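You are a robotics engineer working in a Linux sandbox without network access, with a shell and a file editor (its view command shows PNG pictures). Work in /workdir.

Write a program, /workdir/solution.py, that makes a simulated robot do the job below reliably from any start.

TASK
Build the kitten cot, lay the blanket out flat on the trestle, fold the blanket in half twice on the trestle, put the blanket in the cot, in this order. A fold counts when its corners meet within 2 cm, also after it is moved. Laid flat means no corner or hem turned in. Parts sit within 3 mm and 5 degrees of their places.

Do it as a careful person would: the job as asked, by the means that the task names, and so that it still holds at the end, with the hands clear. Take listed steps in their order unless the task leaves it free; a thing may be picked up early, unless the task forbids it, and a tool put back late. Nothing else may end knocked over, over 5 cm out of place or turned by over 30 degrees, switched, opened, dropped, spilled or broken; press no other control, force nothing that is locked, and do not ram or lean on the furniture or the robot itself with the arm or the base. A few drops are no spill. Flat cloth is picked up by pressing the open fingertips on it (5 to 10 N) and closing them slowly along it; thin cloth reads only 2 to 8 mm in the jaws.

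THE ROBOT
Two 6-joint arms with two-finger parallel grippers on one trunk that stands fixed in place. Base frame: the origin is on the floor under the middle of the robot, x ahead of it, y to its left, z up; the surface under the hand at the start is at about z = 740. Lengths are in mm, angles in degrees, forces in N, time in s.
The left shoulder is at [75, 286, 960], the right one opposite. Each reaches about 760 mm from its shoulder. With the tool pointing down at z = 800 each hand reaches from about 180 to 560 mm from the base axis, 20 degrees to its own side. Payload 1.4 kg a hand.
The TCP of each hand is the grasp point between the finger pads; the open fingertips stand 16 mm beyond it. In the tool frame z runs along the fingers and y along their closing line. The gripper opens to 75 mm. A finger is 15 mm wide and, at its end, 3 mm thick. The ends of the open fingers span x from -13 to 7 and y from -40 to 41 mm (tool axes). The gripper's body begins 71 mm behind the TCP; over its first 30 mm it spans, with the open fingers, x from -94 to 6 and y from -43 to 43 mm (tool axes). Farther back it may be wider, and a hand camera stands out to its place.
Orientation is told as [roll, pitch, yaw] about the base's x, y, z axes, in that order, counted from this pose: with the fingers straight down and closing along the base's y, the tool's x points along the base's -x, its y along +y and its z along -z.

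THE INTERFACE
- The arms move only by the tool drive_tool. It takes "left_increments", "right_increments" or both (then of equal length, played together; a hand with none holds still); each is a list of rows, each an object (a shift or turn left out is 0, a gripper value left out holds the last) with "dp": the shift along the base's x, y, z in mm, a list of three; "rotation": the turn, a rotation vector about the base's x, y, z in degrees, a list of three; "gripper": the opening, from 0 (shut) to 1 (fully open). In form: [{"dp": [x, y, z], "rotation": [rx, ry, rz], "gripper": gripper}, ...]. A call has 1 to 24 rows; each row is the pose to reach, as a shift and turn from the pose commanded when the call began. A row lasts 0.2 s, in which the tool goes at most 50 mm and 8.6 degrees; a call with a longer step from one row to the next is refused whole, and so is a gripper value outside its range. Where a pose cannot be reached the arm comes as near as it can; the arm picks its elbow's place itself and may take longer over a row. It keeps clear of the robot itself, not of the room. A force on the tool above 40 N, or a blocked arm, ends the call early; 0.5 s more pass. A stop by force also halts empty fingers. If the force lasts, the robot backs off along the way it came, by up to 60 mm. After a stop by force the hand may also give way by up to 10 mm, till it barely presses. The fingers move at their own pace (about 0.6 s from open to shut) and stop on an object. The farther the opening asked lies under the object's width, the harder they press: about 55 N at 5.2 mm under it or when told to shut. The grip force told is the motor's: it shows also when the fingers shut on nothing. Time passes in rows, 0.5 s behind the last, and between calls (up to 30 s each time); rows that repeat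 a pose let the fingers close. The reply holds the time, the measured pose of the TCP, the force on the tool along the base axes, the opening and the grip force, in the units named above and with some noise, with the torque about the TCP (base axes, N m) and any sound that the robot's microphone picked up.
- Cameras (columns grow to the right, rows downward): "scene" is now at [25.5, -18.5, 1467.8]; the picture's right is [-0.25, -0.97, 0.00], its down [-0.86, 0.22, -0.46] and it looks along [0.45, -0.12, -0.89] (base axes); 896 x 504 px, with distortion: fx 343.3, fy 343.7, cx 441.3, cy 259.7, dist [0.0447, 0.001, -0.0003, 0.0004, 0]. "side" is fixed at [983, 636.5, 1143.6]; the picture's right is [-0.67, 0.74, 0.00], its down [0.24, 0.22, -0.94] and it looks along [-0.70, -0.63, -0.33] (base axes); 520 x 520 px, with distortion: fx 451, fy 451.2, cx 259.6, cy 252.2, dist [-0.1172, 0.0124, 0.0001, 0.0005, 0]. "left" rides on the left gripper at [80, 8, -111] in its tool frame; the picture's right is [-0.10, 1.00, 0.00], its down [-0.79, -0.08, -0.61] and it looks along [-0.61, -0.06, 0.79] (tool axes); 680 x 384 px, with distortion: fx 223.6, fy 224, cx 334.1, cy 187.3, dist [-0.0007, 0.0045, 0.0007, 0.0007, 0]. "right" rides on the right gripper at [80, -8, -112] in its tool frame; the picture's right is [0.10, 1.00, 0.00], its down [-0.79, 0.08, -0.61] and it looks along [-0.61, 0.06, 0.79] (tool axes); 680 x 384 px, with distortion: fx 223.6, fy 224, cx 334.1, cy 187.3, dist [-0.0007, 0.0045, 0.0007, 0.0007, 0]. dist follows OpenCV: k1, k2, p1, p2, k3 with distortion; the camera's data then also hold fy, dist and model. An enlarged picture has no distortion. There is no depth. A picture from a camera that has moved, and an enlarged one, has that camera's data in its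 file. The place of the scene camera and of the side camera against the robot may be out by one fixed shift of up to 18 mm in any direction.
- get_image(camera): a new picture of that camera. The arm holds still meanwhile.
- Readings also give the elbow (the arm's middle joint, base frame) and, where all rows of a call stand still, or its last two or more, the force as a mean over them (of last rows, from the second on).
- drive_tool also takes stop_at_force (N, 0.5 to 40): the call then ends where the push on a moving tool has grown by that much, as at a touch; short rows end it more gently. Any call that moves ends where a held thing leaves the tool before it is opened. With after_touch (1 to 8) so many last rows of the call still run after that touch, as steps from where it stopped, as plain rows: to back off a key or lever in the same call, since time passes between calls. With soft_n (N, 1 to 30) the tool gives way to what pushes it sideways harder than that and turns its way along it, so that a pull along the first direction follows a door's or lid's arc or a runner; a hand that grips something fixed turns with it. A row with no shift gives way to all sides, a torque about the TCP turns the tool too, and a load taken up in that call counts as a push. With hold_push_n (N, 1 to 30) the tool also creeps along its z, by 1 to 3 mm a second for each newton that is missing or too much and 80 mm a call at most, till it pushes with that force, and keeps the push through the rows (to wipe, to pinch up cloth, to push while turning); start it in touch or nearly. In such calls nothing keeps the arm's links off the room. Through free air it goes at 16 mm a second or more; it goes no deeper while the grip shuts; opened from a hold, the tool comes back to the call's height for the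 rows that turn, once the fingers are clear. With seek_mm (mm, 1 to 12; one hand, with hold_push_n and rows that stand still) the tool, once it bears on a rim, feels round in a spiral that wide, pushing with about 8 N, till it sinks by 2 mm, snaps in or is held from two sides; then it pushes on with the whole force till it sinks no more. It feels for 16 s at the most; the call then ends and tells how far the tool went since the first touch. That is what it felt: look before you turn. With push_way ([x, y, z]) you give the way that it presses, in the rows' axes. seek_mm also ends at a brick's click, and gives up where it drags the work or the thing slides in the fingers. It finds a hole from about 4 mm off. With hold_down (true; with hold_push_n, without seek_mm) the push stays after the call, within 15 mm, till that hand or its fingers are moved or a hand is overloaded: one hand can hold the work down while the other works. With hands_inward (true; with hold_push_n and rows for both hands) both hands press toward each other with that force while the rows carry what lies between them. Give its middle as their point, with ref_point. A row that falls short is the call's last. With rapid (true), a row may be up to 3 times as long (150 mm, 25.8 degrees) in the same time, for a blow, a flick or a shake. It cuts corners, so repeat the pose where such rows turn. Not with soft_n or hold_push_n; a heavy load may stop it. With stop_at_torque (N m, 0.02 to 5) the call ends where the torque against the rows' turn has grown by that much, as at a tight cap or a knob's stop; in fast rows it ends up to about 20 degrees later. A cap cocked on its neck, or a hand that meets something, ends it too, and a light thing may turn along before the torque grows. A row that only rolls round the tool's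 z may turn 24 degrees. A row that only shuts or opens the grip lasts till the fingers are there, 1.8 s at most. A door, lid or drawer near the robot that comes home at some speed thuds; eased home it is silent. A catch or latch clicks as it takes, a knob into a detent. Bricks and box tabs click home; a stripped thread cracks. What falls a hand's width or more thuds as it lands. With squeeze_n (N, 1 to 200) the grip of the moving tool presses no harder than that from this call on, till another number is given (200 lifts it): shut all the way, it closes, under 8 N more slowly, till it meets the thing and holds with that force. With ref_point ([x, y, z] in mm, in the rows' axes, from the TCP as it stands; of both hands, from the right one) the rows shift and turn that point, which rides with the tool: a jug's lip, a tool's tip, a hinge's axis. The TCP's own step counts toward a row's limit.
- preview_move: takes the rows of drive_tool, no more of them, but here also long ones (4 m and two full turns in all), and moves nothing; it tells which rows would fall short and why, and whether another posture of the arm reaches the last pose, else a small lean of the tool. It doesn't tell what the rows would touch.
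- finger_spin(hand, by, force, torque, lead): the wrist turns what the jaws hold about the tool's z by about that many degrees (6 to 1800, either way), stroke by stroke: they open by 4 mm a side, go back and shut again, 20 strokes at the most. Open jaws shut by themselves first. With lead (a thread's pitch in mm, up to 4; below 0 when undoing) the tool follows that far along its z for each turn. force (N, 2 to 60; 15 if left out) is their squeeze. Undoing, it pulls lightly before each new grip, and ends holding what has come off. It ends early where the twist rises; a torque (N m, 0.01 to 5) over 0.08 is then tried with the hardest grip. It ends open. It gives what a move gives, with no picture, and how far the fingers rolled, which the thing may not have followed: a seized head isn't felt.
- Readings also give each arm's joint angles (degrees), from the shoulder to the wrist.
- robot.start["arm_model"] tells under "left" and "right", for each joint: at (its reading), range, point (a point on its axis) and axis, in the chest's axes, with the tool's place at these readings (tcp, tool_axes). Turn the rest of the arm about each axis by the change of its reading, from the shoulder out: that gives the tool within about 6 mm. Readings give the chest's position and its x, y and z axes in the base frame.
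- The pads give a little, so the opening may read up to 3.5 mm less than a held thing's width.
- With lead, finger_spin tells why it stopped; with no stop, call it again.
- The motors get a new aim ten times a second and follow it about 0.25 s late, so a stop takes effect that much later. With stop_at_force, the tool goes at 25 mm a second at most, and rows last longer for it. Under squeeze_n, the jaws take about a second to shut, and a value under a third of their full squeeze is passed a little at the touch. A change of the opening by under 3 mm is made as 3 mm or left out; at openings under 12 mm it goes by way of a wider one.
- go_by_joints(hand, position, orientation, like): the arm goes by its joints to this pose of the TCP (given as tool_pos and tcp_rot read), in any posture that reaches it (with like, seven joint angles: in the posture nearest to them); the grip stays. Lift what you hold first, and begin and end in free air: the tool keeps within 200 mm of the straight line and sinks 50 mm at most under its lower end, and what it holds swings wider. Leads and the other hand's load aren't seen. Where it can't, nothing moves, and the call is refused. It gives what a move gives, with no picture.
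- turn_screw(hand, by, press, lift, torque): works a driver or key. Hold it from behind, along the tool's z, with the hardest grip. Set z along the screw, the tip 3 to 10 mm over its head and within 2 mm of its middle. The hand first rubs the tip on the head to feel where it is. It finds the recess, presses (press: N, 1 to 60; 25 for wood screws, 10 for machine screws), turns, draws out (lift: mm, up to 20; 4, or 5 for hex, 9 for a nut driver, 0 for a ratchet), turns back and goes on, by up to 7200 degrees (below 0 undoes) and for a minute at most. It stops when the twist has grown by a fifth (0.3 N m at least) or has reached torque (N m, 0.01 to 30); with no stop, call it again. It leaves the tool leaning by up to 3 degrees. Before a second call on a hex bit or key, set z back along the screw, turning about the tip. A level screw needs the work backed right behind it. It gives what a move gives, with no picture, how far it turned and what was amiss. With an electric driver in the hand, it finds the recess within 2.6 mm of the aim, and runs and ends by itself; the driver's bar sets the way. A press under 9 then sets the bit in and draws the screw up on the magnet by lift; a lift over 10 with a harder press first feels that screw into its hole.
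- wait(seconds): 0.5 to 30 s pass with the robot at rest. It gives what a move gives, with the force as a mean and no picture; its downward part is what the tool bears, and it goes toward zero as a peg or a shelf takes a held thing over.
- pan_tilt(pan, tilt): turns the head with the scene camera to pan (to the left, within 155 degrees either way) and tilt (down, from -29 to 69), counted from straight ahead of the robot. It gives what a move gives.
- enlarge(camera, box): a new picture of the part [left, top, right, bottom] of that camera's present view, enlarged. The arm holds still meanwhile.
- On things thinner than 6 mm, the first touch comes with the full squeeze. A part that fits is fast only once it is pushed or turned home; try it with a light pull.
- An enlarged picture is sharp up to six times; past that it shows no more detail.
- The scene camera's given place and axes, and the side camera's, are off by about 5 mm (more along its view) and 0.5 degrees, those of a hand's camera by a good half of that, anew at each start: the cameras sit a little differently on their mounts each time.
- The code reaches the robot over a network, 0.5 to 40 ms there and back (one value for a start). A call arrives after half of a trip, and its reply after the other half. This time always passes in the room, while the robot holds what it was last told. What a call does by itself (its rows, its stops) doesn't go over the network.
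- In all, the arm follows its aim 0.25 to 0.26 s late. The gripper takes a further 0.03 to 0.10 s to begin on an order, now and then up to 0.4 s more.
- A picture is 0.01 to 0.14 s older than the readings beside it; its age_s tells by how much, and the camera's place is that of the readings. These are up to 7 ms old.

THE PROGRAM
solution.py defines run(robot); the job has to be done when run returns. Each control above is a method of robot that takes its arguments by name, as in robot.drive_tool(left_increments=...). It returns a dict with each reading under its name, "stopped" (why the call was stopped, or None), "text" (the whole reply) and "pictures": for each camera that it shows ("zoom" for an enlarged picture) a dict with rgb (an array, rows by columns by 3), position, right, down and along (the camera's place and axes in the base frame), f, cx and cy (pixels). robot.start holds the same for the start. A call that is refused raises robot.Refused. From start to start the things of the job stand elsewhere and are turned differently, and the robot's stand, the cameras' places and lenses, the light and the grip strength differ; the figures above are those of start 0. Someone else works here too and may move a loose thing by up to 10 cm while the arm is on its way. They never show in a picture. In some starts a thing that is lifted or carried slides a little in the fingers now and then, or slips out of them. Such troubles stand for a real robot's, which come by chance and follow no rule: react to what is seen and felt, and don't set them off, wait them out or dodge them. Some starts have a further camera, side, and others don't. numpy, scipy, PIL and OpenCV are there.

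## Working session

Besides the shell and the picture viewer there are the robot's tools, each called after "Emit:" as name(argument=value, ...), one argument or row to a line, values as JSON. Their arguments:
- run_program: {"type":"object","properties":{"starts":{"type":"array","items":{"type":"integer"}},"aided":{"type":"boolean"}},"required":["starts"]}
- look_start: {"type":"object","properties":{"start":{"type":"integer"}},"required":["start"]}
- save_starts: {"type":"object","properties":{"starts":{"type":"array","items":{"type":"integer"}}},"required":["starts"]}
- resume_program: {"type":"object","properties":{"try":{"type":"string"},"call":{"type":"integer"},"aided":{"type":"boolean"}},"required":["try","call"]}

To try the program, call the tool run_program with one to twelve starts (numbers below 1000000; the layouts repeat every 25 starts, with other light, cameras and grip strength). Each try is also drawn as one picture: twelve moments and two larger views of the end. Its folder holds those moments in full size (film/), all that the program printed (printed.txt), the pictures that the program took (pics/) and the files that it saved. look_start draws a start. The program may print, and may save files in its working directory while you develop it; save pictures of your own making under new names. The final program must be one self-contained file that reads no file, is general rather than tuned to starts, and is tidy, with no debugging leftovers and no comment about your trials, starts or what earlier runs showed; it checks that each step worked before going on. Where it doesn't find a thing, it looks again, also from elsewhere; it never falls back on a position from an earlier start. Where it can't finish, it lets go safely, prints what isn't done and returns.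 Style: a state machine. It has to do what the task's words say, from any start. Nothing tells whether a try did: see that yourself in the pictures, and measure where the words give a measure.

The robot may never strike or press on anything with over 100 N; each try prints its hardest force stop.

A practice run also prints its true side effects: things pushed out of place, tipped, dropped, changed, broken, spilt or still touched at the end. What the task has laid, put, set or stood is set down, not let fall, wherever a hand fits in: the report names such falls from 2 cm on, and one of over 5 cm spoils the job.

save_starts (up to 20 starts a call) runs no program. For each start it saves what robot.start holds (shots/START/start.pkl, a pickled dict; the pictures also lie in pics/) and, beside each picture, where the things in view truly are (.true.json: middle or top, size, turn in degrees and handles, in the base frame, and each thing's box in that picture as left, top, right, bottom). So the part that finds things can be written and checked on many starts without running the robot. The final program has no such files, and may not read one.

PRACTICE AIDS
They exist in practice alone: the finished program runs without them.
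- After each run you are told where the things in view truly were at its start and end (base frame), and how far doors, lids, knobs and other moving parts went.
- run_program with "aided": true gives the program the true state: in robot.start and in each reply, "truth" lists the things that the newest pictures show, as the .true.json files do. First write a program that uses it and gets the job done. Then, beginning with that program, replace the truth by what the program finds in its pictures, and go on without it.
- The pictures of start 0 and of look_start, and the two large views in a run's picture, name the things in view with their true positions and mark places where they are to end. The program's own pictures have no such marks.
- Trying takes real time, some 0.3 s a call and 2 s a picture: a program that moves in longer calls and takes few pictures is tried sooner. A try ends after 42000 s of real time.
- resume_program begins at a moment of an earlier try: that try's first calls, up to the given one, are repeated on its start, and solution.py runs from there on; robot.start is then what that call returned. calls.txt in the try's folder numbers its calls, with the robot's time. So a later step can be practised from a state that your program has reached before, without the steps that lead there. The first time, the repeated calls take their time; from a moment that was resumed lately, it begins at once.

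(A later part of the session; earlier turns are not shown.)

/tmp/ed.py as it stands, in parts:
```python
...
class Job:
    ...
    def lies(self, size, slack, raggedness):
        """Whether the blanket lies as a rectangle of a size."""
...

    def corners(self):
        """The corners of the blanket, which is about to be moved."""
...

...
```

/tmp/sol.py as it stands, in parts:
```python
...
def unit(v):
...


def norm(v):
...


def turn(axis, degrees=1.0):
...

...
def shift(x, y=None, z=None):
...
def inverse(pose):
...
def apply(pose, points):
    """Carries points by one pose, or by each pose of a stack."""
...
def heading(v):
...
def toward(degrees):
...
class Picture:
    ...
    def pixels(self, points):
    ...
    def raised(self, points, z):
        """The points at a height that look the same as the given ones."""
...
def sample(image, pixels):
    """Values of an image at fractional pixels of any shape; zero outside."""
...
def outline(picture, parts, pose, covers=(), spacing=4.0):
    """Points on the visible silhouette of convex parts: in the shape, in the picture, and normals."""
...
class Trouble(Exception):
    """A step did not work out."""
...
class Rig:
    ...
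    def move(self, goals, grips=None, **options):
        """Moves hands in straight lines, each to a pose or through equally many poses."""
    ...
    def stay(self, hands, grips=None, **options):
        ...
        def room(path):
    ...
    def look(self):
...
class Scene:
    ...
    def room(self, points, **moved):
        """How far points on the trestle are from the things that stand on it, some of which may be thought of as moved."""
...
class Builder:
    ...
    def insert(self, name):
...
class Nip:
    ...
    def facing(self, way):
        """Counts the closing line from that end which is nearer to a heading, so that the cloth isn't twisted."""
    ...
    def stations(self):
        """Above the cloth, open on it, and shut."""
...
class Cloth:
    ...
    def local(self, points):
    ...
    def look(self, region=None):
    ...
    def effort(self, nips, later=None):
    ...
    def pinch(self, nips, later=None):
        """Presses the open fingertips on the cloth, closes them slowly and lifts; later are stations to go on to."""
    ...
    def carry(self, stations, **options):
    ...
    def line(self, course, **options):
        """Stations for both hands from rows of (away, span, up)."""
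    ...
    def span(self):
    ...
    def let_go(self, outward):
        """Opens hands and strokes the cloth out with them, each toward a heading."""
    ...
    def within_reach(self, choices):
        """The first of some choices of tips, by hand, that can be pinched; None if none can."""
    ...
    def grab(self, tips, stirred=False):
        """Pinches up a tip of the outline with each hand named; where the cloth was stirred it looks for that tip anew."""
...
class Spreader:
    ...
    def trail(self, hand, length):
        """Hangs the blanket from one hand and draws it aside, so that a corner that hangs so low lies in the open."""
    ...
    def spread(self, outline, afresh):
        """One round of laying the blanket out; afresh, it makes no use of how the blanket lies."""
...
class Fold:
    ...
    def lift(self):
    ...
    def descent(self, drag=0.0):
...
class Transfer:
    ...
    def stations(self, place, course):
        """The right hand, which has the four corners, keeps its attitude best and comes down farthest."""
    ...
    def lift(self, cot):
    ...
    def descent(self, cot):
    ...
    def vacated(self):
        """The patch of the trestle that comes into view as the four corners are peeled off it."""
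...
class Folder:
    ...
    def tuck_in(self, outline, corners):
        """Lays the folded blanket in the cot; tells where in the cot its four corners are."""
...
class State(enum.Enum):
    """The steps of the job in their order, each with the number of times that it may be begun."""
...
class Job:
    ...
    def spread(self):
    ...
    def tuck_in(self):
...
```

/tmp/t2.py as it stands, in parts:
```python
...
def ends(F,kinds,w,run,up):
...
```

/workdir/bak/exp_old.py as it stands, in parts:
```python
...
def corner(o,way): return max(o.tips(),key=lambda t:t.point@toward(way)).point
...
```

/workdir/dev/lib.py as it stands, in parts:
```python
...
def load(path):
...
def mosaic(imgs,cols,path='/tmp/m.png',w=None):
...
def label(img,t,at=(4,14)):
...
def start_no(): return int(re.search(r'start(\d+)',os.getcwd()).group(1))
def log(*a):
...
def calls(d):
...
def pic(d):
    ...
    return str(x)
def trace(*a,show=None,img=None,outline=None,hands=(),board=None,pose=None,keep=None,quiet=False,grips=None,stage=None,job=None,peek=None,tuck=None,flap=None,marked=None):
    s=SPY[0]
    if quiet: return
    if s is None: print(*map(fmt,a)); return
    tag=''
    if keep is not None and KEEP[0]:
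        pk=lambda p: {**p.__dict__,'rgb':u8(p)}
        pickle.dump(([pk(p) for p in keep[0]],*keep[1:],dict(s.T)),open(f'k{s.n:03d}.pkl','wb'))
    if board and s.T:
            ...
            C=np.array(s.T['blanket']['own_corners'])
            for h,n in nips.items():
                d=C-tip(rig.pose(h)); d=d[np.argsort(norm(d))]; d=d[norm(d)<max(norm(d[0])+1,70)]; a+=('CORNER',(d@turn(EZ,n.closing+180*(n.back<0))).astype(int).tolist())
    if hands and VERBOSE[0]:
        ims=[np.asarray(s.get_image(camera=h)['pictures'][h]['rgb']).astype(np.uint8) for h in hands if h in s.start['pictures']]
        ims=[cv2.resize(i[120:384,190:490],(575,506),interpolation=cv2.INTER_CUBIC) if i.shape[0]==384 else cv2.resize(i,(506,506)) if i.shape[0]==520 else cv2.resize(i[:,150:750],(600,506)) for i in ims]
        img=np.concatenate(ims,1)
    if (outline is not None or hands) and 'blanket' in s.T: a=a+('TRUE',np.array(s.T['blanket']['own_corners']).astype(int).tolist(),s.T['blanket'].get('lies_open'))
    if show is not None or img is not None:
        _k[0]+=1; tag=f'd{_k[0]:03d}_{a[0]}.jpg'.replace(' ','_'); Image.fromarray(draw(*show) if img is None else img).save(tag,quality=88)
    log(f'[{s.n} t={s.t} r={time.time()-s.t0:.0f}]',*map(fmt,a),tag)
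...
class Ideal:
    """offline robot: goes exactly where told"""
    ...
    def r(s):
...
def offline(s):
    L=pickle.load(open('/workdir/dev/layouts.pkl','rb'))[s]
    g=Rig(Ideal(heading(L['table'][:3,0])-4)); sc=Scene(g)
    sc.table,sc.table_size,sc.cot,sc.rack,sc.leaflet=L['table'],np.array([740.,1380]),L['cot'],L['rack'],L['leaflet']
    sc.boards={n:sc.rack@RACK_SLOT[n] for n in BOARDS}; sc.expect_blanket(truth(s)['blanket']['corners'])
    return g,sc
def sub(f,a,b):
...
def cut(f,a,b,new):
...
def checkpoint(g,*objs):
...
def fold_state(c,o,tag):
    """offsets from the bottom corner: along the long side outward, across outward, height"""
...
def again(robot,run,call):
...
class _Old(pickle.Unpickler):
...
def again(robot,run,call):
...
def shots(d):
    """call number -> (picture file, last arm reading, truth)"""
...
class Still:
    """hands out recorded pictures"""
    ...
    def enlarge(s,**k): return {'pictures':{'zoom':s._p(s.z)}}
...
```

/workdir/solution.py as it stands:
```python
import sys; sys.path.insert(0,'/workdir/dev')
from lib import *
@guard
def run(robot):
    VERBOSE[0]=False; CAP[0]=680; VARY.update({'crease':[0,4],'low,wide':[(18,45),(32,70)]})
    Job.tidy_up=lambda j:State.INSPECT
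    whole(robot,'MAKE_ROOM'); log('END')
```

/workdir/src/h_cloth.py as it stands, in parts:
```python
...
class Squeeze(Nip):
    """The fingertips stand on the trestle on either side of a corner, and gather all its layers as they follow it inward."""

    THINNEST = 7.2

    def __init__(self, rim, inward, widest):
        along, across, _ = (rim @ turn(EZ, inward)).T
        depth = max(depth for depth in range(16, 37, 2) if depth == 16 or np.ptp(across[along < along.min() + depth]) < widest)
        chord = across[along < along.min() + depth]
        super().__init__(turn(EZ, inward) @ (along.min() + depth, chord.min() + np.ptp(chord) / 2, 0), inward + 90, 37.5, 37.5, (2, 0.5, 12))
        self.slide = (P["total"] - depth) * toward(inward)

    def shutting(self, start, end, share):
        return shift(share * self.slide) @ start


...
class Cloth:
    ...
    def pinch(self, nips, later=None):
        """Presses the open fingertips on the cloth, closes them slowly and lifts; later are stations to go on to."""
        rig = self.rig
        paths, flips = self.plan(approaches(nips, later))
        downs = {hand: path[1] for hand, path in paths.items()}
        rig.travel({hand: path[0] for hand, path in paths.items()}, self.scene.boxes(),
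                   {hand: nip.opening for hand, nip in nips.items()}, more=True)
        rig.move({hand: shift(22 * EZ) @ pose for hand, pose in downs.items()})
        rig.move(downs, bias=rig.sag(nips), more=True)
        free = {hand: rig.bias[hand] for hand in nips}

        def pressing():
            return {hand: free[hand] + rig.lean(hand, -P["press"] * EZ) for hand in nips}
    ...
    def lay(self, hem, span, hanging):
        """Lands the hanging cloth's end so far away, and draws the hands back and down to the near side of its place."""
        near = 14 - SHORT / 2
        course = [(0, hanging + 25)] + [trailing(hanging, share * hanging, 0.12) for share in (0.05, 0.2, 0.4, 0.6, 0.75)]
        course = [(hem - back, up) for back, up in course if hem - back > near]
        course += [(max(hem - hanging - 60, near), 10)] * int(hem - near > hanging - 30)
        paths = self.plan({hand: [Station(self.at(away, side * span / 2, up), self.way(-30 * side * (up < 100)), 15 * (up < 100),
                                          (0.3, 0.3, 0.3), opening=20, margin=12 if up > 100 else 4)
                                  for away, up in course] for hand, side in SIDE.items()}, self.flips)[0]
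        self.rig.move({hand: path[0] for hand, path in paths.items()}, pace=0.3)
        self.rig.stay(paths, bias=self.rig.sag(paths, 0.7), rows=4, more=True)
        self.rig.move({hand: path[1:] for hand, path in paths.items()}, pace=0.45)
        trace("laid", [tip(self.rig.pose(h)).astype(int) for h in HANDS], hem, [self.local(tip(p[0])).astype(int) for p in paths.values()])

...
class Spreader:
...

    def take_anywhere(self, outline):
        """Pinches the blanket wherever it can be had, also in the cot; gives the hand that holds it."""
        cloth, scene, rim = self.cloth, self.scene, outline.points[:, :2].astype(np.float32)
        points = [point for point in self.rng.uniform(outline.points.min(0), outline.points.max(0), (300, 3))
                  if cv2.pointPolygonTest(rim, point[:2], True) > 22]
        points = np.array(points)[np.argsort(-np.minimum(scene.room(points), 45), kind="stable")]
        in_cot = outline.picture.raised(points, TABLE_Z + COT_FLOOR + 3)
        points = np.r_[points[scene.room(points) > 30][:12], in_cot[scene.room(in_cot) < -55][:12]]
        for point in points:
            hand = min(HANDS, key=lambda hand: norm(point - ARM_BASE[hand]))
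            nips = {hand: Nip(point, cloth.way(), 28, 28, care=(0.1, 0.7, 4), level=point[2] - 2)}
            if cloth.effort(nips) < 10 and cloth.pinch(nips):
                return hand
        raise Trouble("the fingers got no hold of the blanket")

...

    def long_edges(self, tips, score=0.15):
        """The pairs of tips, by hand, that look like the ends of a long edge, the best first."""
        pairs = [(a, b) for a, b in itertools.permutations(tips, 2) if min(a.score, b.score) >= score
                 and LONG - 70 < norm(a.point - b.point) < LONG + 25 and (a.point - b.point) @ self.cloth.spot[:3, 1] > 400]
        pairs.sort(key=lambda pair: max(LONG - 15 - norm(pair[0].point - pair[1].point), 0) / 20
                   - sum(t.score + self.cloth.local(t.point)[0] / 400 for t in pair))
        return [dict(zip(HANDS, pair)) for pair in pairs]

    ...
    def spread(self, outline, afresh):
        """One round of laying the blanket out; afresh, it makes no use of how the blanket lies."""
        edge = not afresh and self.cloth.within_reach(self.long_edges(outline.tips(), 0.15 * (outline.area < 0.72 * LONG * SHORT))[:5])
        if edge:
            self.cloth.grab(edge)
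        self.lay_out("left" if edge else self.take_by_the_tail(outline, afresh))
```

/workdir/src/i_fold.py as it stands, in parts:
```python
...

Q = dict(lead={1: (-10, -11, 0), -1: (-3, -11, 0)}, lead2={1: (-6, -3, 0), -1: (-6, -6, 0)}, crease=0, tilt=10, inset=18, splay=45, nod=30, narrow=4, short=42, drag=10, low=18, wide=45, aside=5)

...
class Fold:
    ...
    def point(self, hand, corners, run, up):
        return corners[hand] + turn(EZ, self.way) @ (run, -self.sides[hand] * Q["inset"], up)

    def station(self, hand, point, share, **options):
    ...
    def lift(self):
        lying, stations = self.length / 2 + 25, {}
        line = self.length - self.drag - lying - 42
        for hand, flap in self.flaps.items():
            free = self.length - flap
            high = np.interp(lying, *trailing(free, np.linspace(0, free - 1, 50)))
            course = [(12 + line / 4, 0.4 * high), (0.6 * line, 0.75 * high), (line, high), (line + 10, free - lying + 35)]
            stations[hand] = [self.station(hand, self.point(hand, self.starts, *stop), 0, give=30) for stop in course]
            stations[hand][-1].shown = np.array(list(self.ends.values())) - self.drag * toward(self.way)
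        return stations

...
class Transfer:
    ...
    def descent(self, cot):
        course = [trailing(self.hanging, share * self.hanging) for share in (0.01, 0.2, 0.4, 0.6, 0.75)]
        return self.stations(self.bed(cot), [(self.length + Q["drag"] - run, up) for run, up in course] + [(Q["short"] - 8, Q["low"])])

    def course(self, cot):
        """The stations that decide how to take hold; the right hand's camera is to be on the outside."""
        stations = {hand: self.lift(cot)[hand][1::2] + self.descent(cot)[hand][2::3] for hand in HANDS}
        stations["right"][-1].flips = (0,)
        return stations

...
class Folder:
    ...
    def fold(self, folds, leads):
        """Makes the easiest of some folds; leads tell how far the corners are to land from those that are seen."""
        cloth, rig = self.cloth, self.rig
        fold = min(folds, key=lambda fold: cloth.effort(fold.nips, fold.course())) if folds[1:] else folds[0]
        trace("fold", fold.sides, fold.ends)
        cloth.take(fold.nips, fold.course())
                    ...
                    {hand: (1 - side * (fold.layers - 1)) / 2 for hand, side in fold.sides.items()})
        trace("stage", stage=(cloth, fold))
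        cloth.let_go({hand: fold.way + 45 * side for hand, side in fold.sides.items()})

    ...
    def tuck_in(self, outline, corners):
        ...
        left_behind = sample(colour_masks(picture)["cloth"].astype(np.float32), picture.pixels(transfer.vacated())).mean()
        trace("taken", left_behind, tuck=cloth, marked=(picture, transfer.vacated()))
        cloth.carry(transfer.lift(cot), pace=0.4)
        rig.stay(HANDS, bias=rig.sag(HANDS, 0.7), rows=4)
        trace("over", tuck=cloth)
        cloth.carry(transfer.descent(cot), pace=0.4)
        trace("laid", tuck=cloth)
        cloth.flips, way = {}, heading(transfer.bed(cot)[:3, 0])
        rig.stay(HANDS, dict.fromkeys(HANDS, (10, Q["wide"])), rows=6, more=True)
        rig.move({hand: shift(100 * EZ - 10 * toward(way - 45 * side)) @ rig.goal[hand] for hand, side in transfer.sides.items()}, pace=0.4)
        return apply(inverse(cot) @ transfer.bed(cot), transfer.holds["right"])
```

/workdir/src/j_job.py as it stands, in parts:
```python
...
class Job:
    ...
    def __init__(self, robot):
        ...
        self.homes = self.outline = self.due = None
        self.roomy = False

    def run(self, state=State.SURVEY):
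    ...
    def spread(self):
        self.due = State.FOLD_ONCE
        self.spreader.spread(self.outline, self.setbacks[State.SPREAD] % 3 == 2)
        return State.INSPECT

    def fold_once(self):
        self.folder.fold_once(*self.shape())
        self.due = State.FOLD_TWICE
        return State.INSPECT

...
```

View /tmp/m.png

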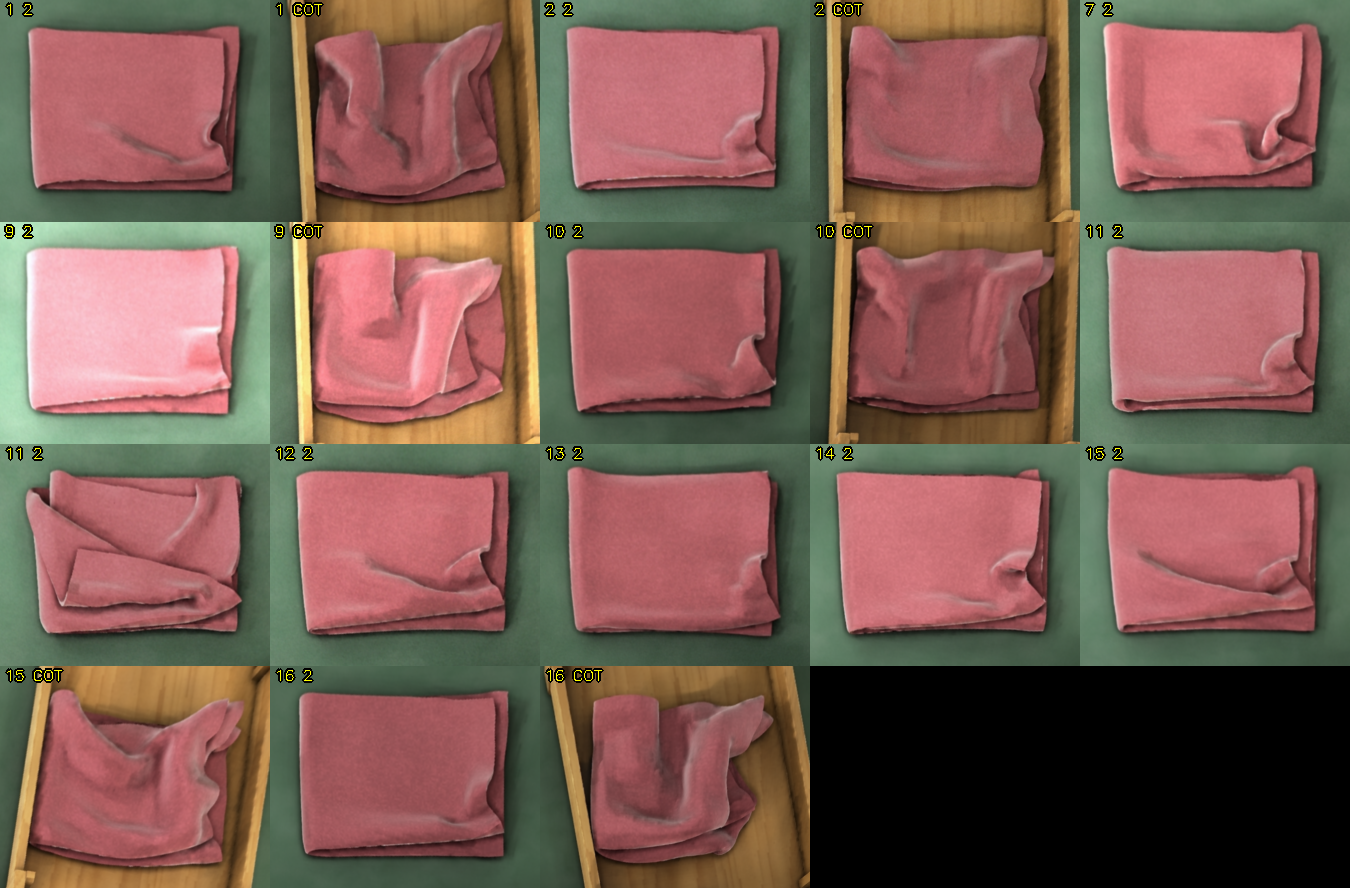

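```bash
cd /workdir; cat > /tmp/e.py <<'E'
import sys; sys.path.insert(0,'/workdir/dev')
from lib import *
sub('h','course = [(0, hanging + 25)] + [','course = [(0, hanging + 55), (4, hanging + 25)] + [')
sub('h','''        rig = self.rig
        self.carry(self.line([(60, max(self.span(), 350), 420)]), pace=0.6)
''','''        rig = self.rig
        self.carry(self.line([(40, 300, 220), (60, max(self.span(), 350), 420)][int(self.span() > 300):]), pace=0.6)
''')
sub('h','THINNEST = 7.2','THINNEST = 4.5')
cut('h','    def take_anywhere','    def long_edges','''    def take_top_layer(self, outline, way):
        """Pinches the blanket inside its outline, far out toward a heading, also in the cot; gives the hand that holds it."""
        cloth, scene, rim = self.cloth, self.scene, outline.points[:, :2].astype(np.float32)
        points = np.array([point for point in self.rng.uniform(outline.points.min(0), outline.points.max(0), (3000, 3))
                           if cv2.pointPolygonTest(rim, point[:2], True) > 28])
        points = points[np.argsort(-points @ toward(way))]
        on_table, in_cot = (outline.picture.raised(points, TABLE_Z + floor + 20) - 15 * EZ for floor in (0, COT_FLOOR))
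        points = np.r_[on_table[scene.room(on_table) > 30], in_cot[scene.room(in_cot) < -45]]
        for point in points[(np.linspace(0, 0.95, 12) ** 3 * len(points)).astype(int)]:
            hand = min(HANDS, key=lambda hand: norm(point - ARM_BASE[hand]))
            nips = {hand: Nip(point, way, 22, 22, care=(0.2, 0.7, 4), level=point[2]).facing(cloth.way())}
            if cloth.effort(nips) < 15 and cloth.pinch(nips):
                return hand
        raise Trouble("the fingers got no hold of the blanket")

    def take_by_the_tail(self, outline, inside):
        """Takes the blanket up with one hand, and its lowest corner with the other, which it names."""
        cloth = self.cloth
        tips = sorted(outline.tips(), key=lambda t: -norm(t.point - outline.points.mean(0)) - 200 * (t.score > 0.6)
                      - 3 * min(t.point[0] - 225, 0))
        first = not inside and cloth.within_reach({hand: t} for t in tips for hand in HANDS[::1 if cloth.local(t.point)[1] > 100 else -1])
        if first:
            cloth.grab(first)
        hand = min(first) if first else self.take_top_layer(outline, cloth.way(-45))
        for length in (630, 420):
            self.trail(hand, length)
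            with contextlib.suppress(Unseen):
                tips = sorted(cloth.look().tips(), key=lambda t: -t.point @ toward(cloth.way(-100 * SIDE[hand])) - 80 * t.score)
                tail = cloth.within_reach({OTHER[hand]: t} for t in tips[:3])
                if tail:
                    cloth.grab(tail)
                    return OTHER[hand]
        raise Trouble("no corner of the blanket is within reach")

''')
sub('h','''"""One round of laying the blanket out; afresh, it makes no use of how the blanket lies."""''','''"""One round of laying the blanket out; afresh, it trusts no tip of the outline to be a single corner."""''')
sub('j','''        self.due = State.FOLD_ONCE
        self.spreader.spread(self.outline, self.setbacks[State.SPREAD] % 3 == 2)
''','''        afresh, self.folded, self.due = self.folded or self.setbacks[State.SPREAD] % 3 == 2, False, State.FOLD_ONCE
        self.spreader.spread(self.outline, afresh)
''')
sub('j','''        self.due = State.FOLD_TWICE
''','''        self.folded, self.due = True, State.FOLD_TWICE
''')
sub('j','self.roomy = False\n','self.roomy = self.folded = False\n')
sub('i','''            stations[hand][-1].shown = np.array(list(self.ends.values())) - self.drag * toward(self.way)
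''','''            stations[hand][-1].shown = np.concatenate([np.linspace(*self.ends.values(), 3) - (self.drag + back) * toward(self.way) for back in (0, 30, 90)])
''')
sub('i','''        return corners[hand] + turn(EZ, self.way) @ (run, -self.sides[hand] * Q["inset"], up)
''','''        """The fingers at a crease gather more cloth, so they come down farther in."""
        inset = Q["inset"] + 22 * (corners is self.ends and self.layers > 1 > self.sides[hand])
        return corners[hand] + turn(EZ, self.way) @ (run, -self.sides[hand] * inset, up)
''')
cut('i','''        trace("taken", left_behind''',None,'''        trace("taken", left_behind, tuck=cloth, marked=(picture, transfer.vacated()))
        if left_behind > 0.03:
            raise Trouble("a layer of the blanket was left behind")
        cloth.carry(transfer.lift(cot), pace=0.4)
        rig.stay(HANDS, bias=rig.sag(HANDS, 0.7), rows=4)
        trace("over", tuck=cloth, keep_at=(self, transfer))
        return self.lay_in(transfer)

    def lay_in(self, transfer):
        cloth, rig, cot = self.cloth, self.rig, self.scene.cot
        cloth.carry(transfer.descent(cot), pace=0.4)
        trace("laid", tuck=cloth)
        cloth.flips, way = {}, heading(transfer.bed(cot)[:3, 0])
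        rig.move({hand: shift(turn(EZ, way) @ np.multiply(Q["off"], (1, side, 1))) @ rig.goal[hand] for hand, side in transfer.sides.items()},
                 dict.fromkeys(HANDS, (10, Q["wide"])), rows=Q["rows"], more=True)
        rig.move({hand: shift(100 * EZ - 10 * toward(way - 45 * side)) @ rig.goal[hand] for hand, side in transfer.sides.items()}, pace=0.4)
        return apply(inverse(cot) @ transfer.bed(cot), transfer.holds["right"])
''')
sub('i','low=18, wide=45','low=32, wide=75, rows=6, off=(0, 0, 0), run=8')
sub('i','''        return self.stations(self.bed(cot), [(self.length + Q["drag"] - run, up) for run, up in course] + [(Q["short"] - 8, Q["low"])])''',
'''        course = [(self.length + Q["drag"] - run, up) for run, up in course if up > Q["low"] + 10]
        return self.stations(self.bed(cot), course + [(Q["short"] - Q["run"], Q["low"])])''')
sub('i','self.descent(cot)[hand][2::3]','self.descent(cot)[hand][2:3] + self.descent(cot)[hand][-1:]')
sub('i','''        trace("stage", stage=(cloth, fold))
        cloth.let_go(''','''        trace("stage", stage=(cloth, fold), keep_at=(self, fold))
        self.leave(fold)

    def leave(self, fold):
        self.cloth.let_go(''')
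sub('i','lead={1: (-10, -11, 0), -1: (-3, -11, 0)}','lead={1: (-13, -16, 0), -1: (-3, -16, 0)}')
s=open('/workdir/dev/lib.py').read()
s=s.replace('flap=None,marked=None):','flap=None,marked=None,keep_at=None):').replace('''    if show is not None or img is not None:
        _k[0]+=1''','''    if keep_at: checkpoint(keep_at[0].rig,*keep_at)
    if show is not None or img is not None:
        _k[0]+=1''')
s+='''
def setq(k): [(Q if a in Q else P).update({a:b}) for a,b in k.items()]
def mid(robot,run,call):
    d=f'/workdir/runs/{run}_start{start_no()}'; g,*o=_Old(open(f'{d}/cp{call}.pkl','rb')).load(); g.robot=robot; robot.t=g.reading['t']; robot.n=call; open('start.pkl','wb').write(open(d+'/start.pkl','rb').read())
    robot.start['pictures']={'scene':0,'left':0,'right':0,**pickle.load(open(d+'/start.pkl','rb'))['pictures']}; return o
def try_lay(robot,run,call,**k):
    f,tr=mid(robot,run,call); setq(k); f.lay_in(tr); c=f.cloth; fold_state(c,c.look(apply(f.scene.cot,COT_RIM)),'COT')
def try_all(robot,run,call,**k):
    j,st=again(robot,run,call); setq(k); c=j.cloth; j.tuck_in(); fold_state(c,c.look(apply(j.scene.cot,COT_RIM)),'COT')
def try_leave(robot,run,call,**k):
    f,fo=mid(robot,run,call); setq(k); f.leave(fo); c=f.cloth; fold_state(c,c.look(),str(fo.layers))
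'''
open('/workdir/dev/lib.py','w').write(s)
E
python3 /tmp/e.py; cat dev/sol_queue.py; for s in 1 2 10 15; do grep -B1 "STATE TUCK_IN" runs/083_start$s/log.txt | head -2 | tr '\n' ' '; grep FOLDV runs/083_start$s/log.txt;  grep -E "\] (taken|over|laid \[\[)" runs/083_start$s/log.txt | cut -c1-150; done; python3 dev/off_job.py 083 FOLD_TWICE 5 9 | cut -c1-250 | grep -v "plan [713]"
```

```text
import sys; sys.path.insert(0,'/workdir/dev')
from exp import *
@guard
def run(robot):
    VERBOSE[0]=False; exec(pop(),{**globals(),'robot':robot}); log('END')
checkpoint 141 [141 t=280.7 r=1334] STATE TUCK_IN  FOLDV {'crease': 0, 'low': 18, 'wide': 45}
[151 t=297.4 r=1420] taken 0.00 [[0, 0, 109], [4, -2, 114], [8, 1, 138], [-8, 12, 139]] max 19 span 189.92 185.38 [8.3, 9.6] d026_taken.jpg
[155 t=307.4 r=1510] over [[0, 0, 252], [0, -2, 257], [3, 5, 282], [-10, 19, 281]] max 23 span 183.82 185.38 [7.7, 9.0] d027_over.jpg
[157 t=312.5 r=1563] laid [[0, 0, 51], [3, -3, 57], [8, -3, 82], [-2, 13, 85]] max 18 span 184.35 186.07 [7.7, 8.6] d028_laid.jpg
checkpoint 134 [134 t=261.9 r=1263] STATE TUCK_IN  FOLDV {'crease': 0, 'low': 32, 'wide': 70}
[144 t=277.6 r=1354] taken 0.00 [[0, 0, 114], [0, -2, 120], [2, 5, 139], [-18, 19, 144]] max 27 span 185.24 185.58 [7.6, 11.7] d026_taken.jpg
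[148 t=287.7 r=1449] over [[0, 0, 254], [-4, -1, 262], [1, 12, 284], [-11, 33, 284]] max 34 span 183.67 185.58 [7.3, 10.7] d027_over.jpg
[150 t=293.1 r=1500] laid [[0, 0, 68], [-4, -2, 76], [2, 7, 100], [-10, 27, 105]] max 29 span 185.51 185.59 [7.2, 10.7] d028_laid.jpg
checkpoint 142 [142 t=299.6 r=1647] STATE TUCK_IN  FOLDV {'crease': 0, 'low': 32, 'wide': 70}
[152 t=318.6 r=1746] taken 0.00 [[0, 0, 97], [17, 3, 112], [21, 7, 124], [2, 15, 130]] max 22 span 189.37 186.68 [7.8, 9.9] d027_taken.jpg
[156 t=328.6 r=1840] over [[0, 0, 245], [3, -6, 260], [9, 0, 273], [-7, 19, 276]] max 26 span 183.90 186.68 [7.1, 9.0] d028_over.jpg
[158 t=333.8 r=1893] laid [[0, 0, 62], [5, -7, 76], [14, 0, 89], [-1, 19, 93]] max 26 span 187.04 186.69 [7.1, 9.0] d029_laid.jpg
checkpoint 227 [227 t=469.0 r=2415] STATE TUCK_IN  FOLDV {'crease': 4, 'low': 18, 'wide': 45}
[237 t=484.2 r=2517] taken 0.00 [[0, 0, 104], [3, 2, 117], [2, 10, 142], [-19, 23, 143]] max 30 span 180.64 185.69 [8.5, 8.5] d043_taken.jpg
[241 t=494.2 r=2605] over [[0, 0, 249], [-5, 0, 264], [0, 13, 287], [-11, 32, 282]] max 33 span 181.31 185.69 [7.3, 7.3] d044_over.jpg
[243 t=499.4 r=2646] laid [[0, 0, 46], [-4, -5, 62], [2, 4, 87], [-10, 23, 86]] max 28 span 184.71 186.38 [7.3, 7.3] d045_laid.jpg
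5 FOLD_TWICE 92
  plan 4 17.0 ('l', 1, [498, 255, 986], [0.4, -0.2, -0.9], [-15, 0, 0, 0], [-7, 3, 3, 4]) ('r', 1, [336, 255, 986], [0.8, 0.5, 0.1], [45, 45, 45, 30], [-1, -4, 2, 40])
  plan 5 14.8 ('l', 1, [487, -37, 763], [-0.0, -0.3, -1.0], [0, 0, 0, 0, 0], [7, 16, 32, 53, 72]) ('r', 1, [350, -26, 762], [0.3, 0.5, -0.8], [45, 45, 15, 0, 0], [7, -20, -57, -68, -76])
9 FOLD_TWICE 126
  plan 4 17.8 ('l', 1, [463, 281, 988], [0.2, -0.6, -0.8], [-15, 0, 15, 0], [-10, 0, 11, -4]) ('r', 1, [302, 274, 988], [-0.2, 0.9, -0.4], [30, 15, -15, -15], [-46, -65, -79, -75])
  plan 5 9.7 ('l', 1, [471, -11, 763], [-0.1, -0.2, -1.0], [15, 0, 0, 15, 15], [14, 18, 35, 65, 90]) ('r', 1, [329, -8, 762], [0.3, 0.2, -0.9], [-15, -15, -15, -15, -15], [-76, -76, -79, -85, -99])
```

```bash
cd /workdir; cat > dev/mkcp.py <<'E'
# builds a checkpoint at "over" by replaying a recorded try offline with its own source
import sys; sys.path.insert(0,'/workdir/dev')
import lib
from lib import *
run,s,n=sys.argv[1],sys.argv[2],int(sys.argv[3]); d=f'/workdir/runs/{run}_start{s}'
exec(open(d+'/src.txt').read(),lib.__dict__)
lib.Q.update(eval(re.search(r'FOLDV (.*)',open(d+'/log.txt').read())[1]))
C=calls(d); S=shots(d)
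class R:
    Refused=KeyError
    def __init__(s): s.n=n
    def __getattr__(s,name):
        def call(**k):
            c=next(c for c in C if c[0]>s.n and c[1]==name and (name!='enlarge' or c[2]==k)); s.n=c[0]; assert c[2]==k,c[0]
            return {**c[3],**(Still(S,c[0]).enlarge() if name=='enlarge' else {})}
        return call
g,j,st=lib._Old(open(f'{d}/cp{n}.pkl','rb')).load(); g.robot=R()
def tr(*a,**k):
    if a[0]=='over':
        m=g.robot.n; g.robot=None; pickle.dump((g,j.folder,sys._getframe(1).f_locals['transfer']),open(f'{d}/cp{m}.pkl','wb')); print('saved',m); sys.exit()
lib.trace=tr; j.tuck_in()
E
python3 dev/mkcp.py 083 1 141; python3 dev/mkcp.py 083 2 134; python3 dev/mkcp.py 083 10 142; sed -i 's/from exp import/from lib import/' dev/sol_queue.py; cp dev/sol_queue.py solution.py
cat > dev/queue.txt <<'E'
try_lay(robot,'083',154,low=32,rows=6)
try_lay(robot,'083',154,low=55,rows=3,run=0)
try_lay(robot,'083',154,low=32,rows=3,off=(0,-10,25))
E
grep -E "^ *15[3-6]\b" runs/083_start1/calls.txt | cut -c1-100
```

```text
saved 154
saved 147
saved 155
153 306.0 s drive_tool
154 307.4 s drive_tool
155 307.4 s enlarge
156 312.5 s drive_tool
```

Emit:
resume_program(
  try="083_start1",
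  call=154,
  aided=true,
)

```text
start 1: the program crashed; ended at 307 s after 0 calls; force stops 0; side effects: kb blanket is still touched; picture: runs/084_start1/film.png
truly, at the start (base frame, mm): headboard middle [470.0, 336.0, 820.0], turned 25.0 degrees; footboard middle [492.0, 290.0, 781.0], turned 25.0 degrees; blanket middle [458.0, -65.0, 763.0], its own corners [[430.0, 16.0, 743.0], [577.0, 16.0, 752.0], [407.0, -172.0, 749.0], [282.0, -104.0, 743.0]], 25% lying open; trestle top [580.0, -50.0, 740.0], turned -90.0 degrees; cot top [435.0, -470.0, 768.0], turned -90.0 degrees; board rack middle [481.0, 313.0, 753.0], turned 25.0 degrees; kitten cot middle [435.0, -470.0, 782.0], turned -90.0 degrees
truly, at the end (base frame, mm): headboard middle [470.0, 444.0, 820.0], turned 24.0 degrees; footboard middle [491.0, 398.0, 781.0], turned 24.0 degrees; blanket middle [262.0, -232.0, 936.0], its own corners [[305.0, -338.0, 1022.0], [292.0, -324.0, 1021.0], [302.0, -343.0, 992.0], [302.0, -345.0, 997.0]], 14% lying open; trestle top [580.0, -50.0, 740.0], turned -90.0 degrees; cot top [417.0, -246.0, 768.0], turned -90.0 degrees; kitten cot middle [417.0, -246.0, 782.0], turned -90.0 degrees
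Traceback (most recent call last):
  File "/workdir/dev/lib.py", line 139, in run
    try: f(Spy(robot))
         ~^^^^^^^^^^^^
  File "solution.py", line 5, in run
    VERBOSE[0]=False; exec(pop(),{**globals(),'robot':robot}); log('END')
                           ~~~^^
  File "/workdir/dev/lib.py", line 230, in pop
    L=open('/workdir/dev/queue.txt').read().strip().split('\n'); open('/workdir/dev/queue.txt','w').write('\n'.join(L[1:])); log('BEGIN',time.ctime(),L[0]); return L[0]
                                                                                                                             ~~~^^^^^^^^^^^^^^^^^^^^^^^^^^^
  File "/workdir/dev/lib.py", line 28, in log
    with open('log.txt','a') as f: print(*a,file=f)
                                   ~~~~~^^^^^^^^^^^
TypeError: log() got an unexpected keyword argument 'file'

During handling of the above exception, another exception occurred:

Traceback (most recent call last):
  File "/workdir/dev/lib.py", line 141, in run
    tb=traceback.extract_tb(e.__traceback__); log('EXC',repr(e)[:300],[(t.name,t.lineno) for t in tb[1:]])
                                              ~~~^^^^^^^^^^^^^^^^^^^^^^^^^^^^^^^^^^^^^^^^^^^^^^^^^^^^^^^^^
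  File "/workdir/dev/lib.py", line 28, in log
    with open('log.txt','a') as f: print(*a,file=f)
                                   ~~~~~^^^^^^^^^^^
TypeError: log() got an unexpected keyword argument 'file'
```

```bash
cd /workdir; cat dev/last.sh; bash dev/last.sh 1 "BEGIN|FOLD|EXC|laid"
```

```text
# usage: last.sh N pattern : logs of the N newest runs
for d in $(ls -dt /workdir/runs/*/ | head -$1 | tac); do echo "== $(basename $d) $(grep BEGIN $d/log.txt | cut -d' ' -f7-)"; grep -E "$2|EXC|TROUBLE|   #" $d/log.txt | grep -v BEGIN | sed -E 's/^\[[^]]*\] //; s/, +/,/g; s/d0.*jpg//; s/array//g; s/\[ +/[/g' | cut -c1-200; done
== 084_start1 
```

```bash
cd /workdir; sed -i "s/with open('log.txt','a') as f: print(\*a,file=f)/with open('log.txt','a') as f: f.write(' '.join(map(str,a))+'\\\\n')/" dev/lib.py; sed -n 27,28p dev/lib.py
cat > dev/queue.txt <<'E'
try_lay(robot,'083',154,low=32,rows=6)
try_lay(robot,'083',154,low=55,rows=3,run=0)
try_lay(robot,'083',154,low=32,rows=3,off=(0,-10,25))
E
cat > /tmp/t.py <<'E'
import sys; sys.path.insert(0,'/workdir/dev')
from lib import *
from lib import _Old
g,f,tr=_Old(open('/workdir/runs/083_start1/cp154.pkl','rb')).load(); r=Ideal(); r.P=dict(g.sent); g.robot=r; setq(dict(low=55,rows=3,off=(0,-10,25))); f.lay_in(tr)
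print([(h[0],tip(p).astype(int).tolist()) for h,p in r.rows[-24:]]); print(heading(tr.bed(f.scene.cot)[:3,0]),tr.holds)
E
python3 /tmp/t.py
```

```text
def log(*a):
    with open('log.txt','a') as f: f.write(' '.join(map(str,a))+'\n')
laid
[('r', [464, -331, 832]), ('r', [470, -331, 830]), ('l', [470, -145, 842]), ('l', [470, -150, 855]), ('l', [470, -152, 861]), ('l', [470, -152, 867]), ('l', [471, -151, 878]), ('l', [472, -150, 895]), ('l', [472, -148, 911]), ('l', [473, -147, 928]), ('l', [474, -146, 945]), ('l', [475, -145, 956]), ('l', [475, -144, 961]), ('r', [470, -328, 836]), ('r', [469, -323, 848]), ('r', [469, -320, 855]), ('r', [470, -321, 860]), ('r', [470, -322, 871]), ('r', [471, -323, 888]), ('r', [472, -324, 905]), ('r', [474, -325, 921]), ('r', [475, -327, 938]), ('r', [475, -327, 949]), ('r', [476, -328, 955])]
-179.87378816261796 {'left': array([ 39.3, -96.1,  -0. ]), 'right': array([34.1, 97.3, -0. ])}
```

```bash
cd /workdir; sed -i 's/(0,-10,25)/(0,12,25)/' dev/queue.txt
```

```text
(no output)
```

Emit:
resume_program(
  try="083_start1",
  call=154,
  aided=true,
)

```text
start 1: the program ran to its end; ended at 318 s after 6 calls; force stops 0; side effects: none; picture: runs/085_start1/film.png
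truly, at the start (base frame, mm): headboard middle [470.0, 336.0, 820.0], turned 25.0 degrees; footboard middle [492.0, 290.0, 781.0], turned 25.0 degrees; blanket middle [458.0, -65.0, 763.0], its own corners [[430.0, 16.0, 743.0], [577.0, 16.0, 752.0], [407.0, -172.0, 749.0], [282.0, -104.0, 743.0]], 25% lying open; trestle top [580.0, -50.0, 740.0], turned -90.0 degrees; cot top [435.0, -470.0, 768.0], turned -90.0 degrees; board rack middle [481.0, 313.0, 753.0], turned 25.0 degrees; kitten cot middle [435.0, -470.0, 782.0], turned -90.0 degrees
truly, at the end (base frame, mm): headboard middle [470.0, 444.0, 820.0], turned 24.0 degrees; footboard middle [491.0, 398.0, 781.0], turned 24.0 degrees; blanket middle [407.0, -238.0, 785.0], its own corners [[506.0, -354.0, 801.0], [492.0, -341.0, 812.0], [488.0, -359.0, 774.0], [497.0, -354.0, 774.0]], 23% lying open; trestle top [580.0, -50.0, 740.0], turned -90.0 degrees; cot top [417.0, -246.0, 768.0], turned -90.0 degrees; kitten cot middle [417.0, -246.0, 782.0], turned -90.0 degrees; cot leaflet middle [789.0, -7.0, 873.0], turned -89.0 degrees
```

```bash
cd /workdir; bash dev/last.sh 1 "FOLD|laid"
```

```text
== 085_start1 2027 try_lay(robot,'083',154,low=32,rows=6)
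laid [[0,0,65],[2,-3,70],[8,-3,95],[-2,14,98]] max 19 span 183.06 185.39 [7.7,8.6] 
FOLDCOT [203 238 224 250] [-6,9,34] [-6,18,61] [-18,3,72] max 19
```

Emit:
resume_program(
  try="083_start1",
  call=154,
  aided=true,
)

```text
start 1: the program ran to its end; ended at 307 s after 0 calls; force stops 0; side effects: kb blanket is still touched; picture: runs/086_start1/film.png
truly, at the start (base frame, mm): headboard middle [470.0, 336.0, 820.0], turned 25.0 degrees; footboard middle [492.0, 290.0, 781.0], turned 25.0 degrees; blanket middle [458.0, -65.0, 763.0], its own corners [[430.0, 16.0, 743.0], [577.0, 16.0, 752.0], [407.0, -172.0, 749.0], [282.0, -104.0, 743.0]], 25% lying open; trestle top [580.0, -50.0, 740.0], turned -90.0 degrees; cot top [435.0, -470.0, 768.0], turned -90.0 degrees; board rack middle [481.0, 313.0, 753.0], turned 25.0 degrees; kitten cot middle [435.0, -470.0, 782.0], turned -90.0 degrees
truly, at the end (base frame, mm): headboard middle [470.0, 444.0, 820.0], turned 24.0 degrees; footboard middle [491.0, 398.0, 781.0], turned 24.0 degrees; blanket middle [262.0, -232.0, 936.0], its own corners [[305.0, -338.0, 1022.0], [292.0, -324.0, 1021.0], [302.0, -343.0, 992.0], [302.0, -345.0, 997.0]], 14% lying open; trestle top [580.0, -50.0, 740.0], turned -90.0 degrees; cot top [417.0, -246.0, 768.0], turned -90.0 degrees; kitten cot middle [417.0, -246.0, 782.0], turned -90.0 degrees
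```

Emit:
resume_program(
  try="083_start1",
  call=154,
  aided=true,
)

```text
start 1: the program ran to its end; ended at 317 s after 6 calls; force stops 0; side effects: none; picture: runs/087_start1/film.png
truly, at the start (base frame, mm): headboard middle [470.0, 336.0, 820.0], turned 25.0 degrees; footboard middle [492.0, 290.0, 781.0], turned 25.0 degrees; blanket middle [458.0, -65.0, 763.0], its own corners [[430.0, 16.0, 743.0], [577.0, 16.0, 752.0], [407.0, -172.0, 749.0], [282.0, -104.0, 743.0]], 25% lying open; trestle top [580.0, -50.0, 740.0], turned -90.0 degrees; cot top [435.0, -470.0, 768.0], turned -90.0 degrees; board rack middle [481.0, 313.0, 753.0], turned 25.0 degrees; kitten cot middle [435.0, -470.0, 782.0], turned -90.0 degrees
truly, at the end (base frame, mm): headboard middle [470.0, 444.0, 820.0], turned 24.0 degrees; footboard middle [491.0, 398.0, 781.0], turned 24.0 degrees; blanket middle [408.0, -237.0, 785.0], its own corners [[501.0, -358.0, 806.0], [488.0, -341.0, 814.0], [491.0, -358.0, 774.0], [502.0, -345.0, 774.0]], 23% lying open; trestle top [580.0, -50.0, 740.0], turned -90.0 degrees; cot top [416.0, -246.0, 768.0], turned -90.0 degrees; kitten cot middle [416.0, -246.0, 782.0], turned -90.0 degrees; cot leaflet middle [789.0, -7.0, 873.0], turned -89.0 degrees
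```

```bash
cd /workdir; bash dev/last.sh 2 "FOLD|laid"; cat > dev/ends.py <<'E'
# usage: ends.py N kinds : rectified end states (and trace pictures) of the N newest runs
import sys; sys.path.insert(0,'/workdir/dev')
from lib import *
ims=[]; kinds=sys.argv[2].split(',') if sys.argv[2:] else []
for d in sorted(glob.glob('runs/*_start*'))[-int(sys.argv[1]):]:
    for k in kinds: ims.append(cv2.resize(np.array(Image.open(sorted(glob.glob(d+f'/d*_{k}.jpg'))[-1])),(330,280),interpolation=cv2.INTER_AREA))
    tag,ps,R,C=pickle.load(open(sorted(glob.glob(d+'/z*.pkl'))[-1],'rb'))
    p=pic(ps[0]); u=unit(R[1]+R[0]-R[2]-R[3]); v=np.cross(EZ,u); w=330; W=600 if tag=='1' else 340; g=np.mgrid[140:-140:1j*(280*w//W),-W/2:W/2:1j*w]
    m=p.raised(R.mean(0),{'COT':785,'2':756,'1':748}[tag])
    ims.append(label(np.clip(sample(cv2.GaussianBlur(p.rgb,(0,0),.8),p.pixels(m+g[0][...,None]*v+g[1][...,None]*u)),0,255).astype(np.uint8),d[5:]))
mosaic(ims,min(4 if len(kinds)!=2 else 3,len(ims)))
E
python3 dev/ends.py 3 laid
```

```text
== 086_start1 2027 try_lay(robot,'083',154,low=55,rows=3,run=0)
EXC TypeError("try_lay() got multiple values for argument 'run'") [('run',5),('<module>',1)]
== 087_start1 2027 try_lay(robot,'083',154,low=32,rows=3,off=(0,12,25))
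laid [[0,0,65],[3,-3,71],[9,-2,96],[-2,14,99]] max 19 span 183.19 185.39 [7.7,8.6] 
FOLDCOT [214 237 227 252] [-13,11,34] [0,10,66] [-17,-4,74] max 21Traceback (most recent call last):
  File "/workdir/dev/ends.py", line 6, in <module>
    for k in kinds: ims.append(cv2.resize(np.array(Image.open(sorted(glob.glob(d+f'/d*_{k}.jpg'))[-1])),(330,280),interpolation=cv2.INTER_AREA))
                                                              ~~~~~~~~~~~~~~~~~~~~~~~~~~~~~~~~~~~^^^^
IndexError: list index out of range
```

View /tmp/m.png

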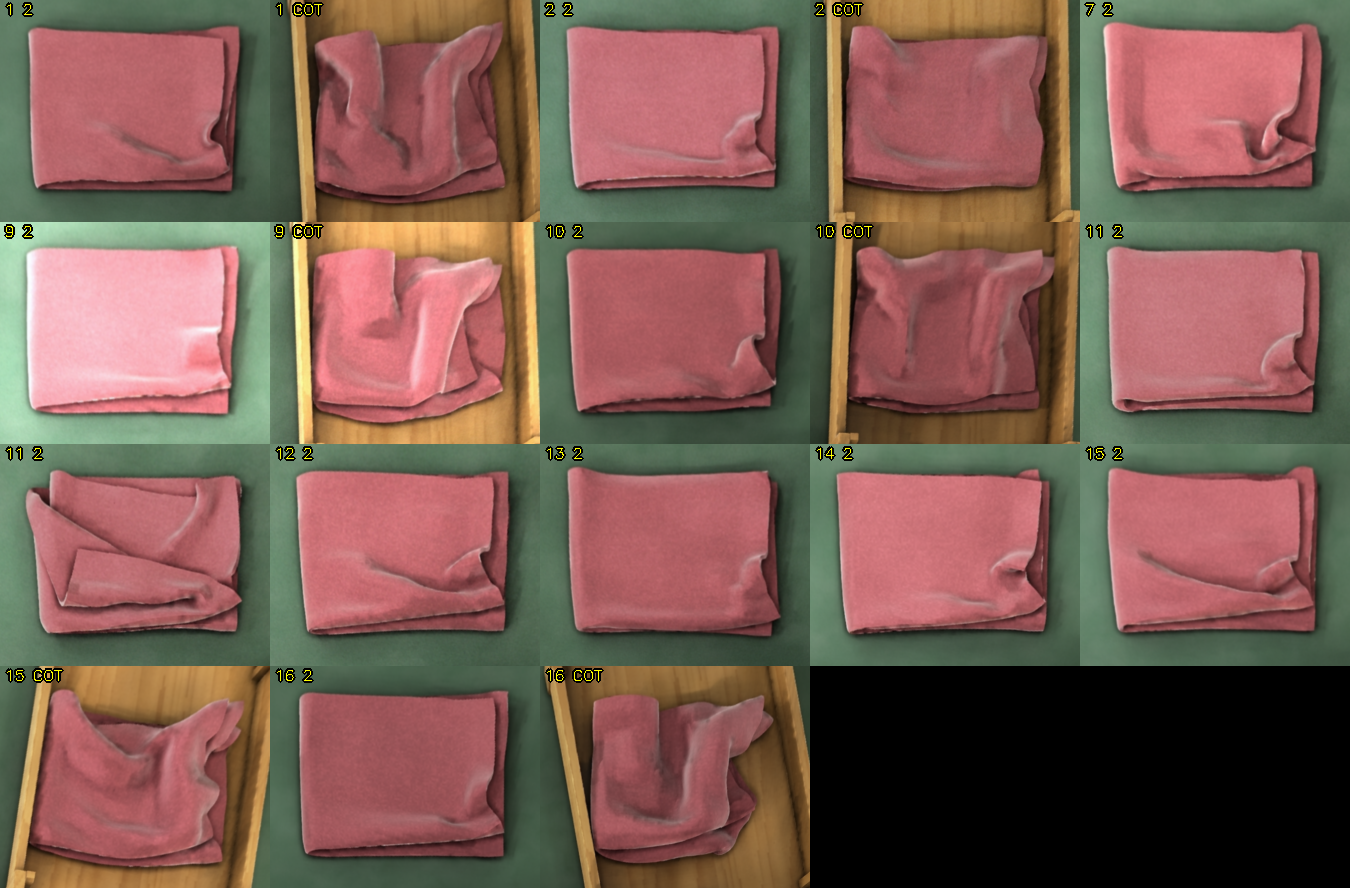

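```bash
cd /workdir; rm -f /tmp/m.png; sed -i 's/Q\["run"\]/Q["pull"]/; s/, run=8/, pull=8/' src/i_fold.py; sed -i "s#for d in sorted(glob.glob('runs/\*_start\*'))\[#for d in sorted({os.path.dirname(f) for f in glob.glob('runs/*_start*/z*.pkl')})[#" dev/ends.py
cat > dev/queue.txt <<'E'
try_lay(robot,'083',154,low=58,rows=3,pull=0)
E
```

```text
(no output)
```

Emit:
resume_program(
  try="083_start1",
  call=154,
  aided=true,
)

```text
start 1: the program ran to its end; ended at 317 s after 6 calls; force stops 0; side effects: none; picture: runs/088_start1/film.png
truly, at the start (base frame, mm): headboard middle [470.0, 336.0, 820.0], turned 25.0 degrees; footboard middle [492.0, 290.0, 781.0], turned 25.0 degrees; blanket middle [458.0, -65.0, 763.0], its own corners [[430.0, 16.0, 743.0], [577.0, 16.0, 752.0], [407.0, -172.0, 749.0], [282.0, -104.0, 743.0]], 25% lying open; trestle top [580.0, -50.0, 740.0], turned -90.0 degrees; cot top [435.0, -470.0, 768.0], turned -90.0 degrees; board rack middle [481.0, 313.0, 753.0], turned 25.0 degrees; kitten cot middle [435.0, -470.0, 782.0], turned -90.0 degrees
truly, at the end (base frame, mm): headboard middle [470.0, 444.0, 820.0], turned 24.0 degrees; footboard middle [491.0, 398.0, 781.0], turned 24.0 degrees; blanket middle [407.0, -228.0, 784.0], its own corners [[499.0, -339.0, 829.0], [493.0, -315.0, 827.0], [496.0, -354.0, 776.0], [510.0, -332.0, 773.0]], 24% lying open; trestle top [580.0, -50.0, 740.0], turned -90.0 degrees; cot top [417.0, -246.0, 768.0], turned -90.0 degrees; kitten cot middle [417.0, -246.0, 782.0], turned -90.0 degrees; cot leaflet middle [789.0, -7.0, 873.0], turned -89.0 degrees
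```

```bash
cd /workdir; bash dev/last.sh 1 "FOLD|laid"; python3 dev/ends.py 3 laid
```

```text
== 088_start1 2027 try_lay(robot,'083',154,low=58,rows=3,pull=0)
laid [[0,0,92],[3,-2,99],[7,4,124],[-3,20,123]] max 22 span 184.02 185.38 [7.4,8.6] 
FOLDCOT [225 247 210 255] [-20,16,33] [-15,5,89] [-39,1,87] max 39
```

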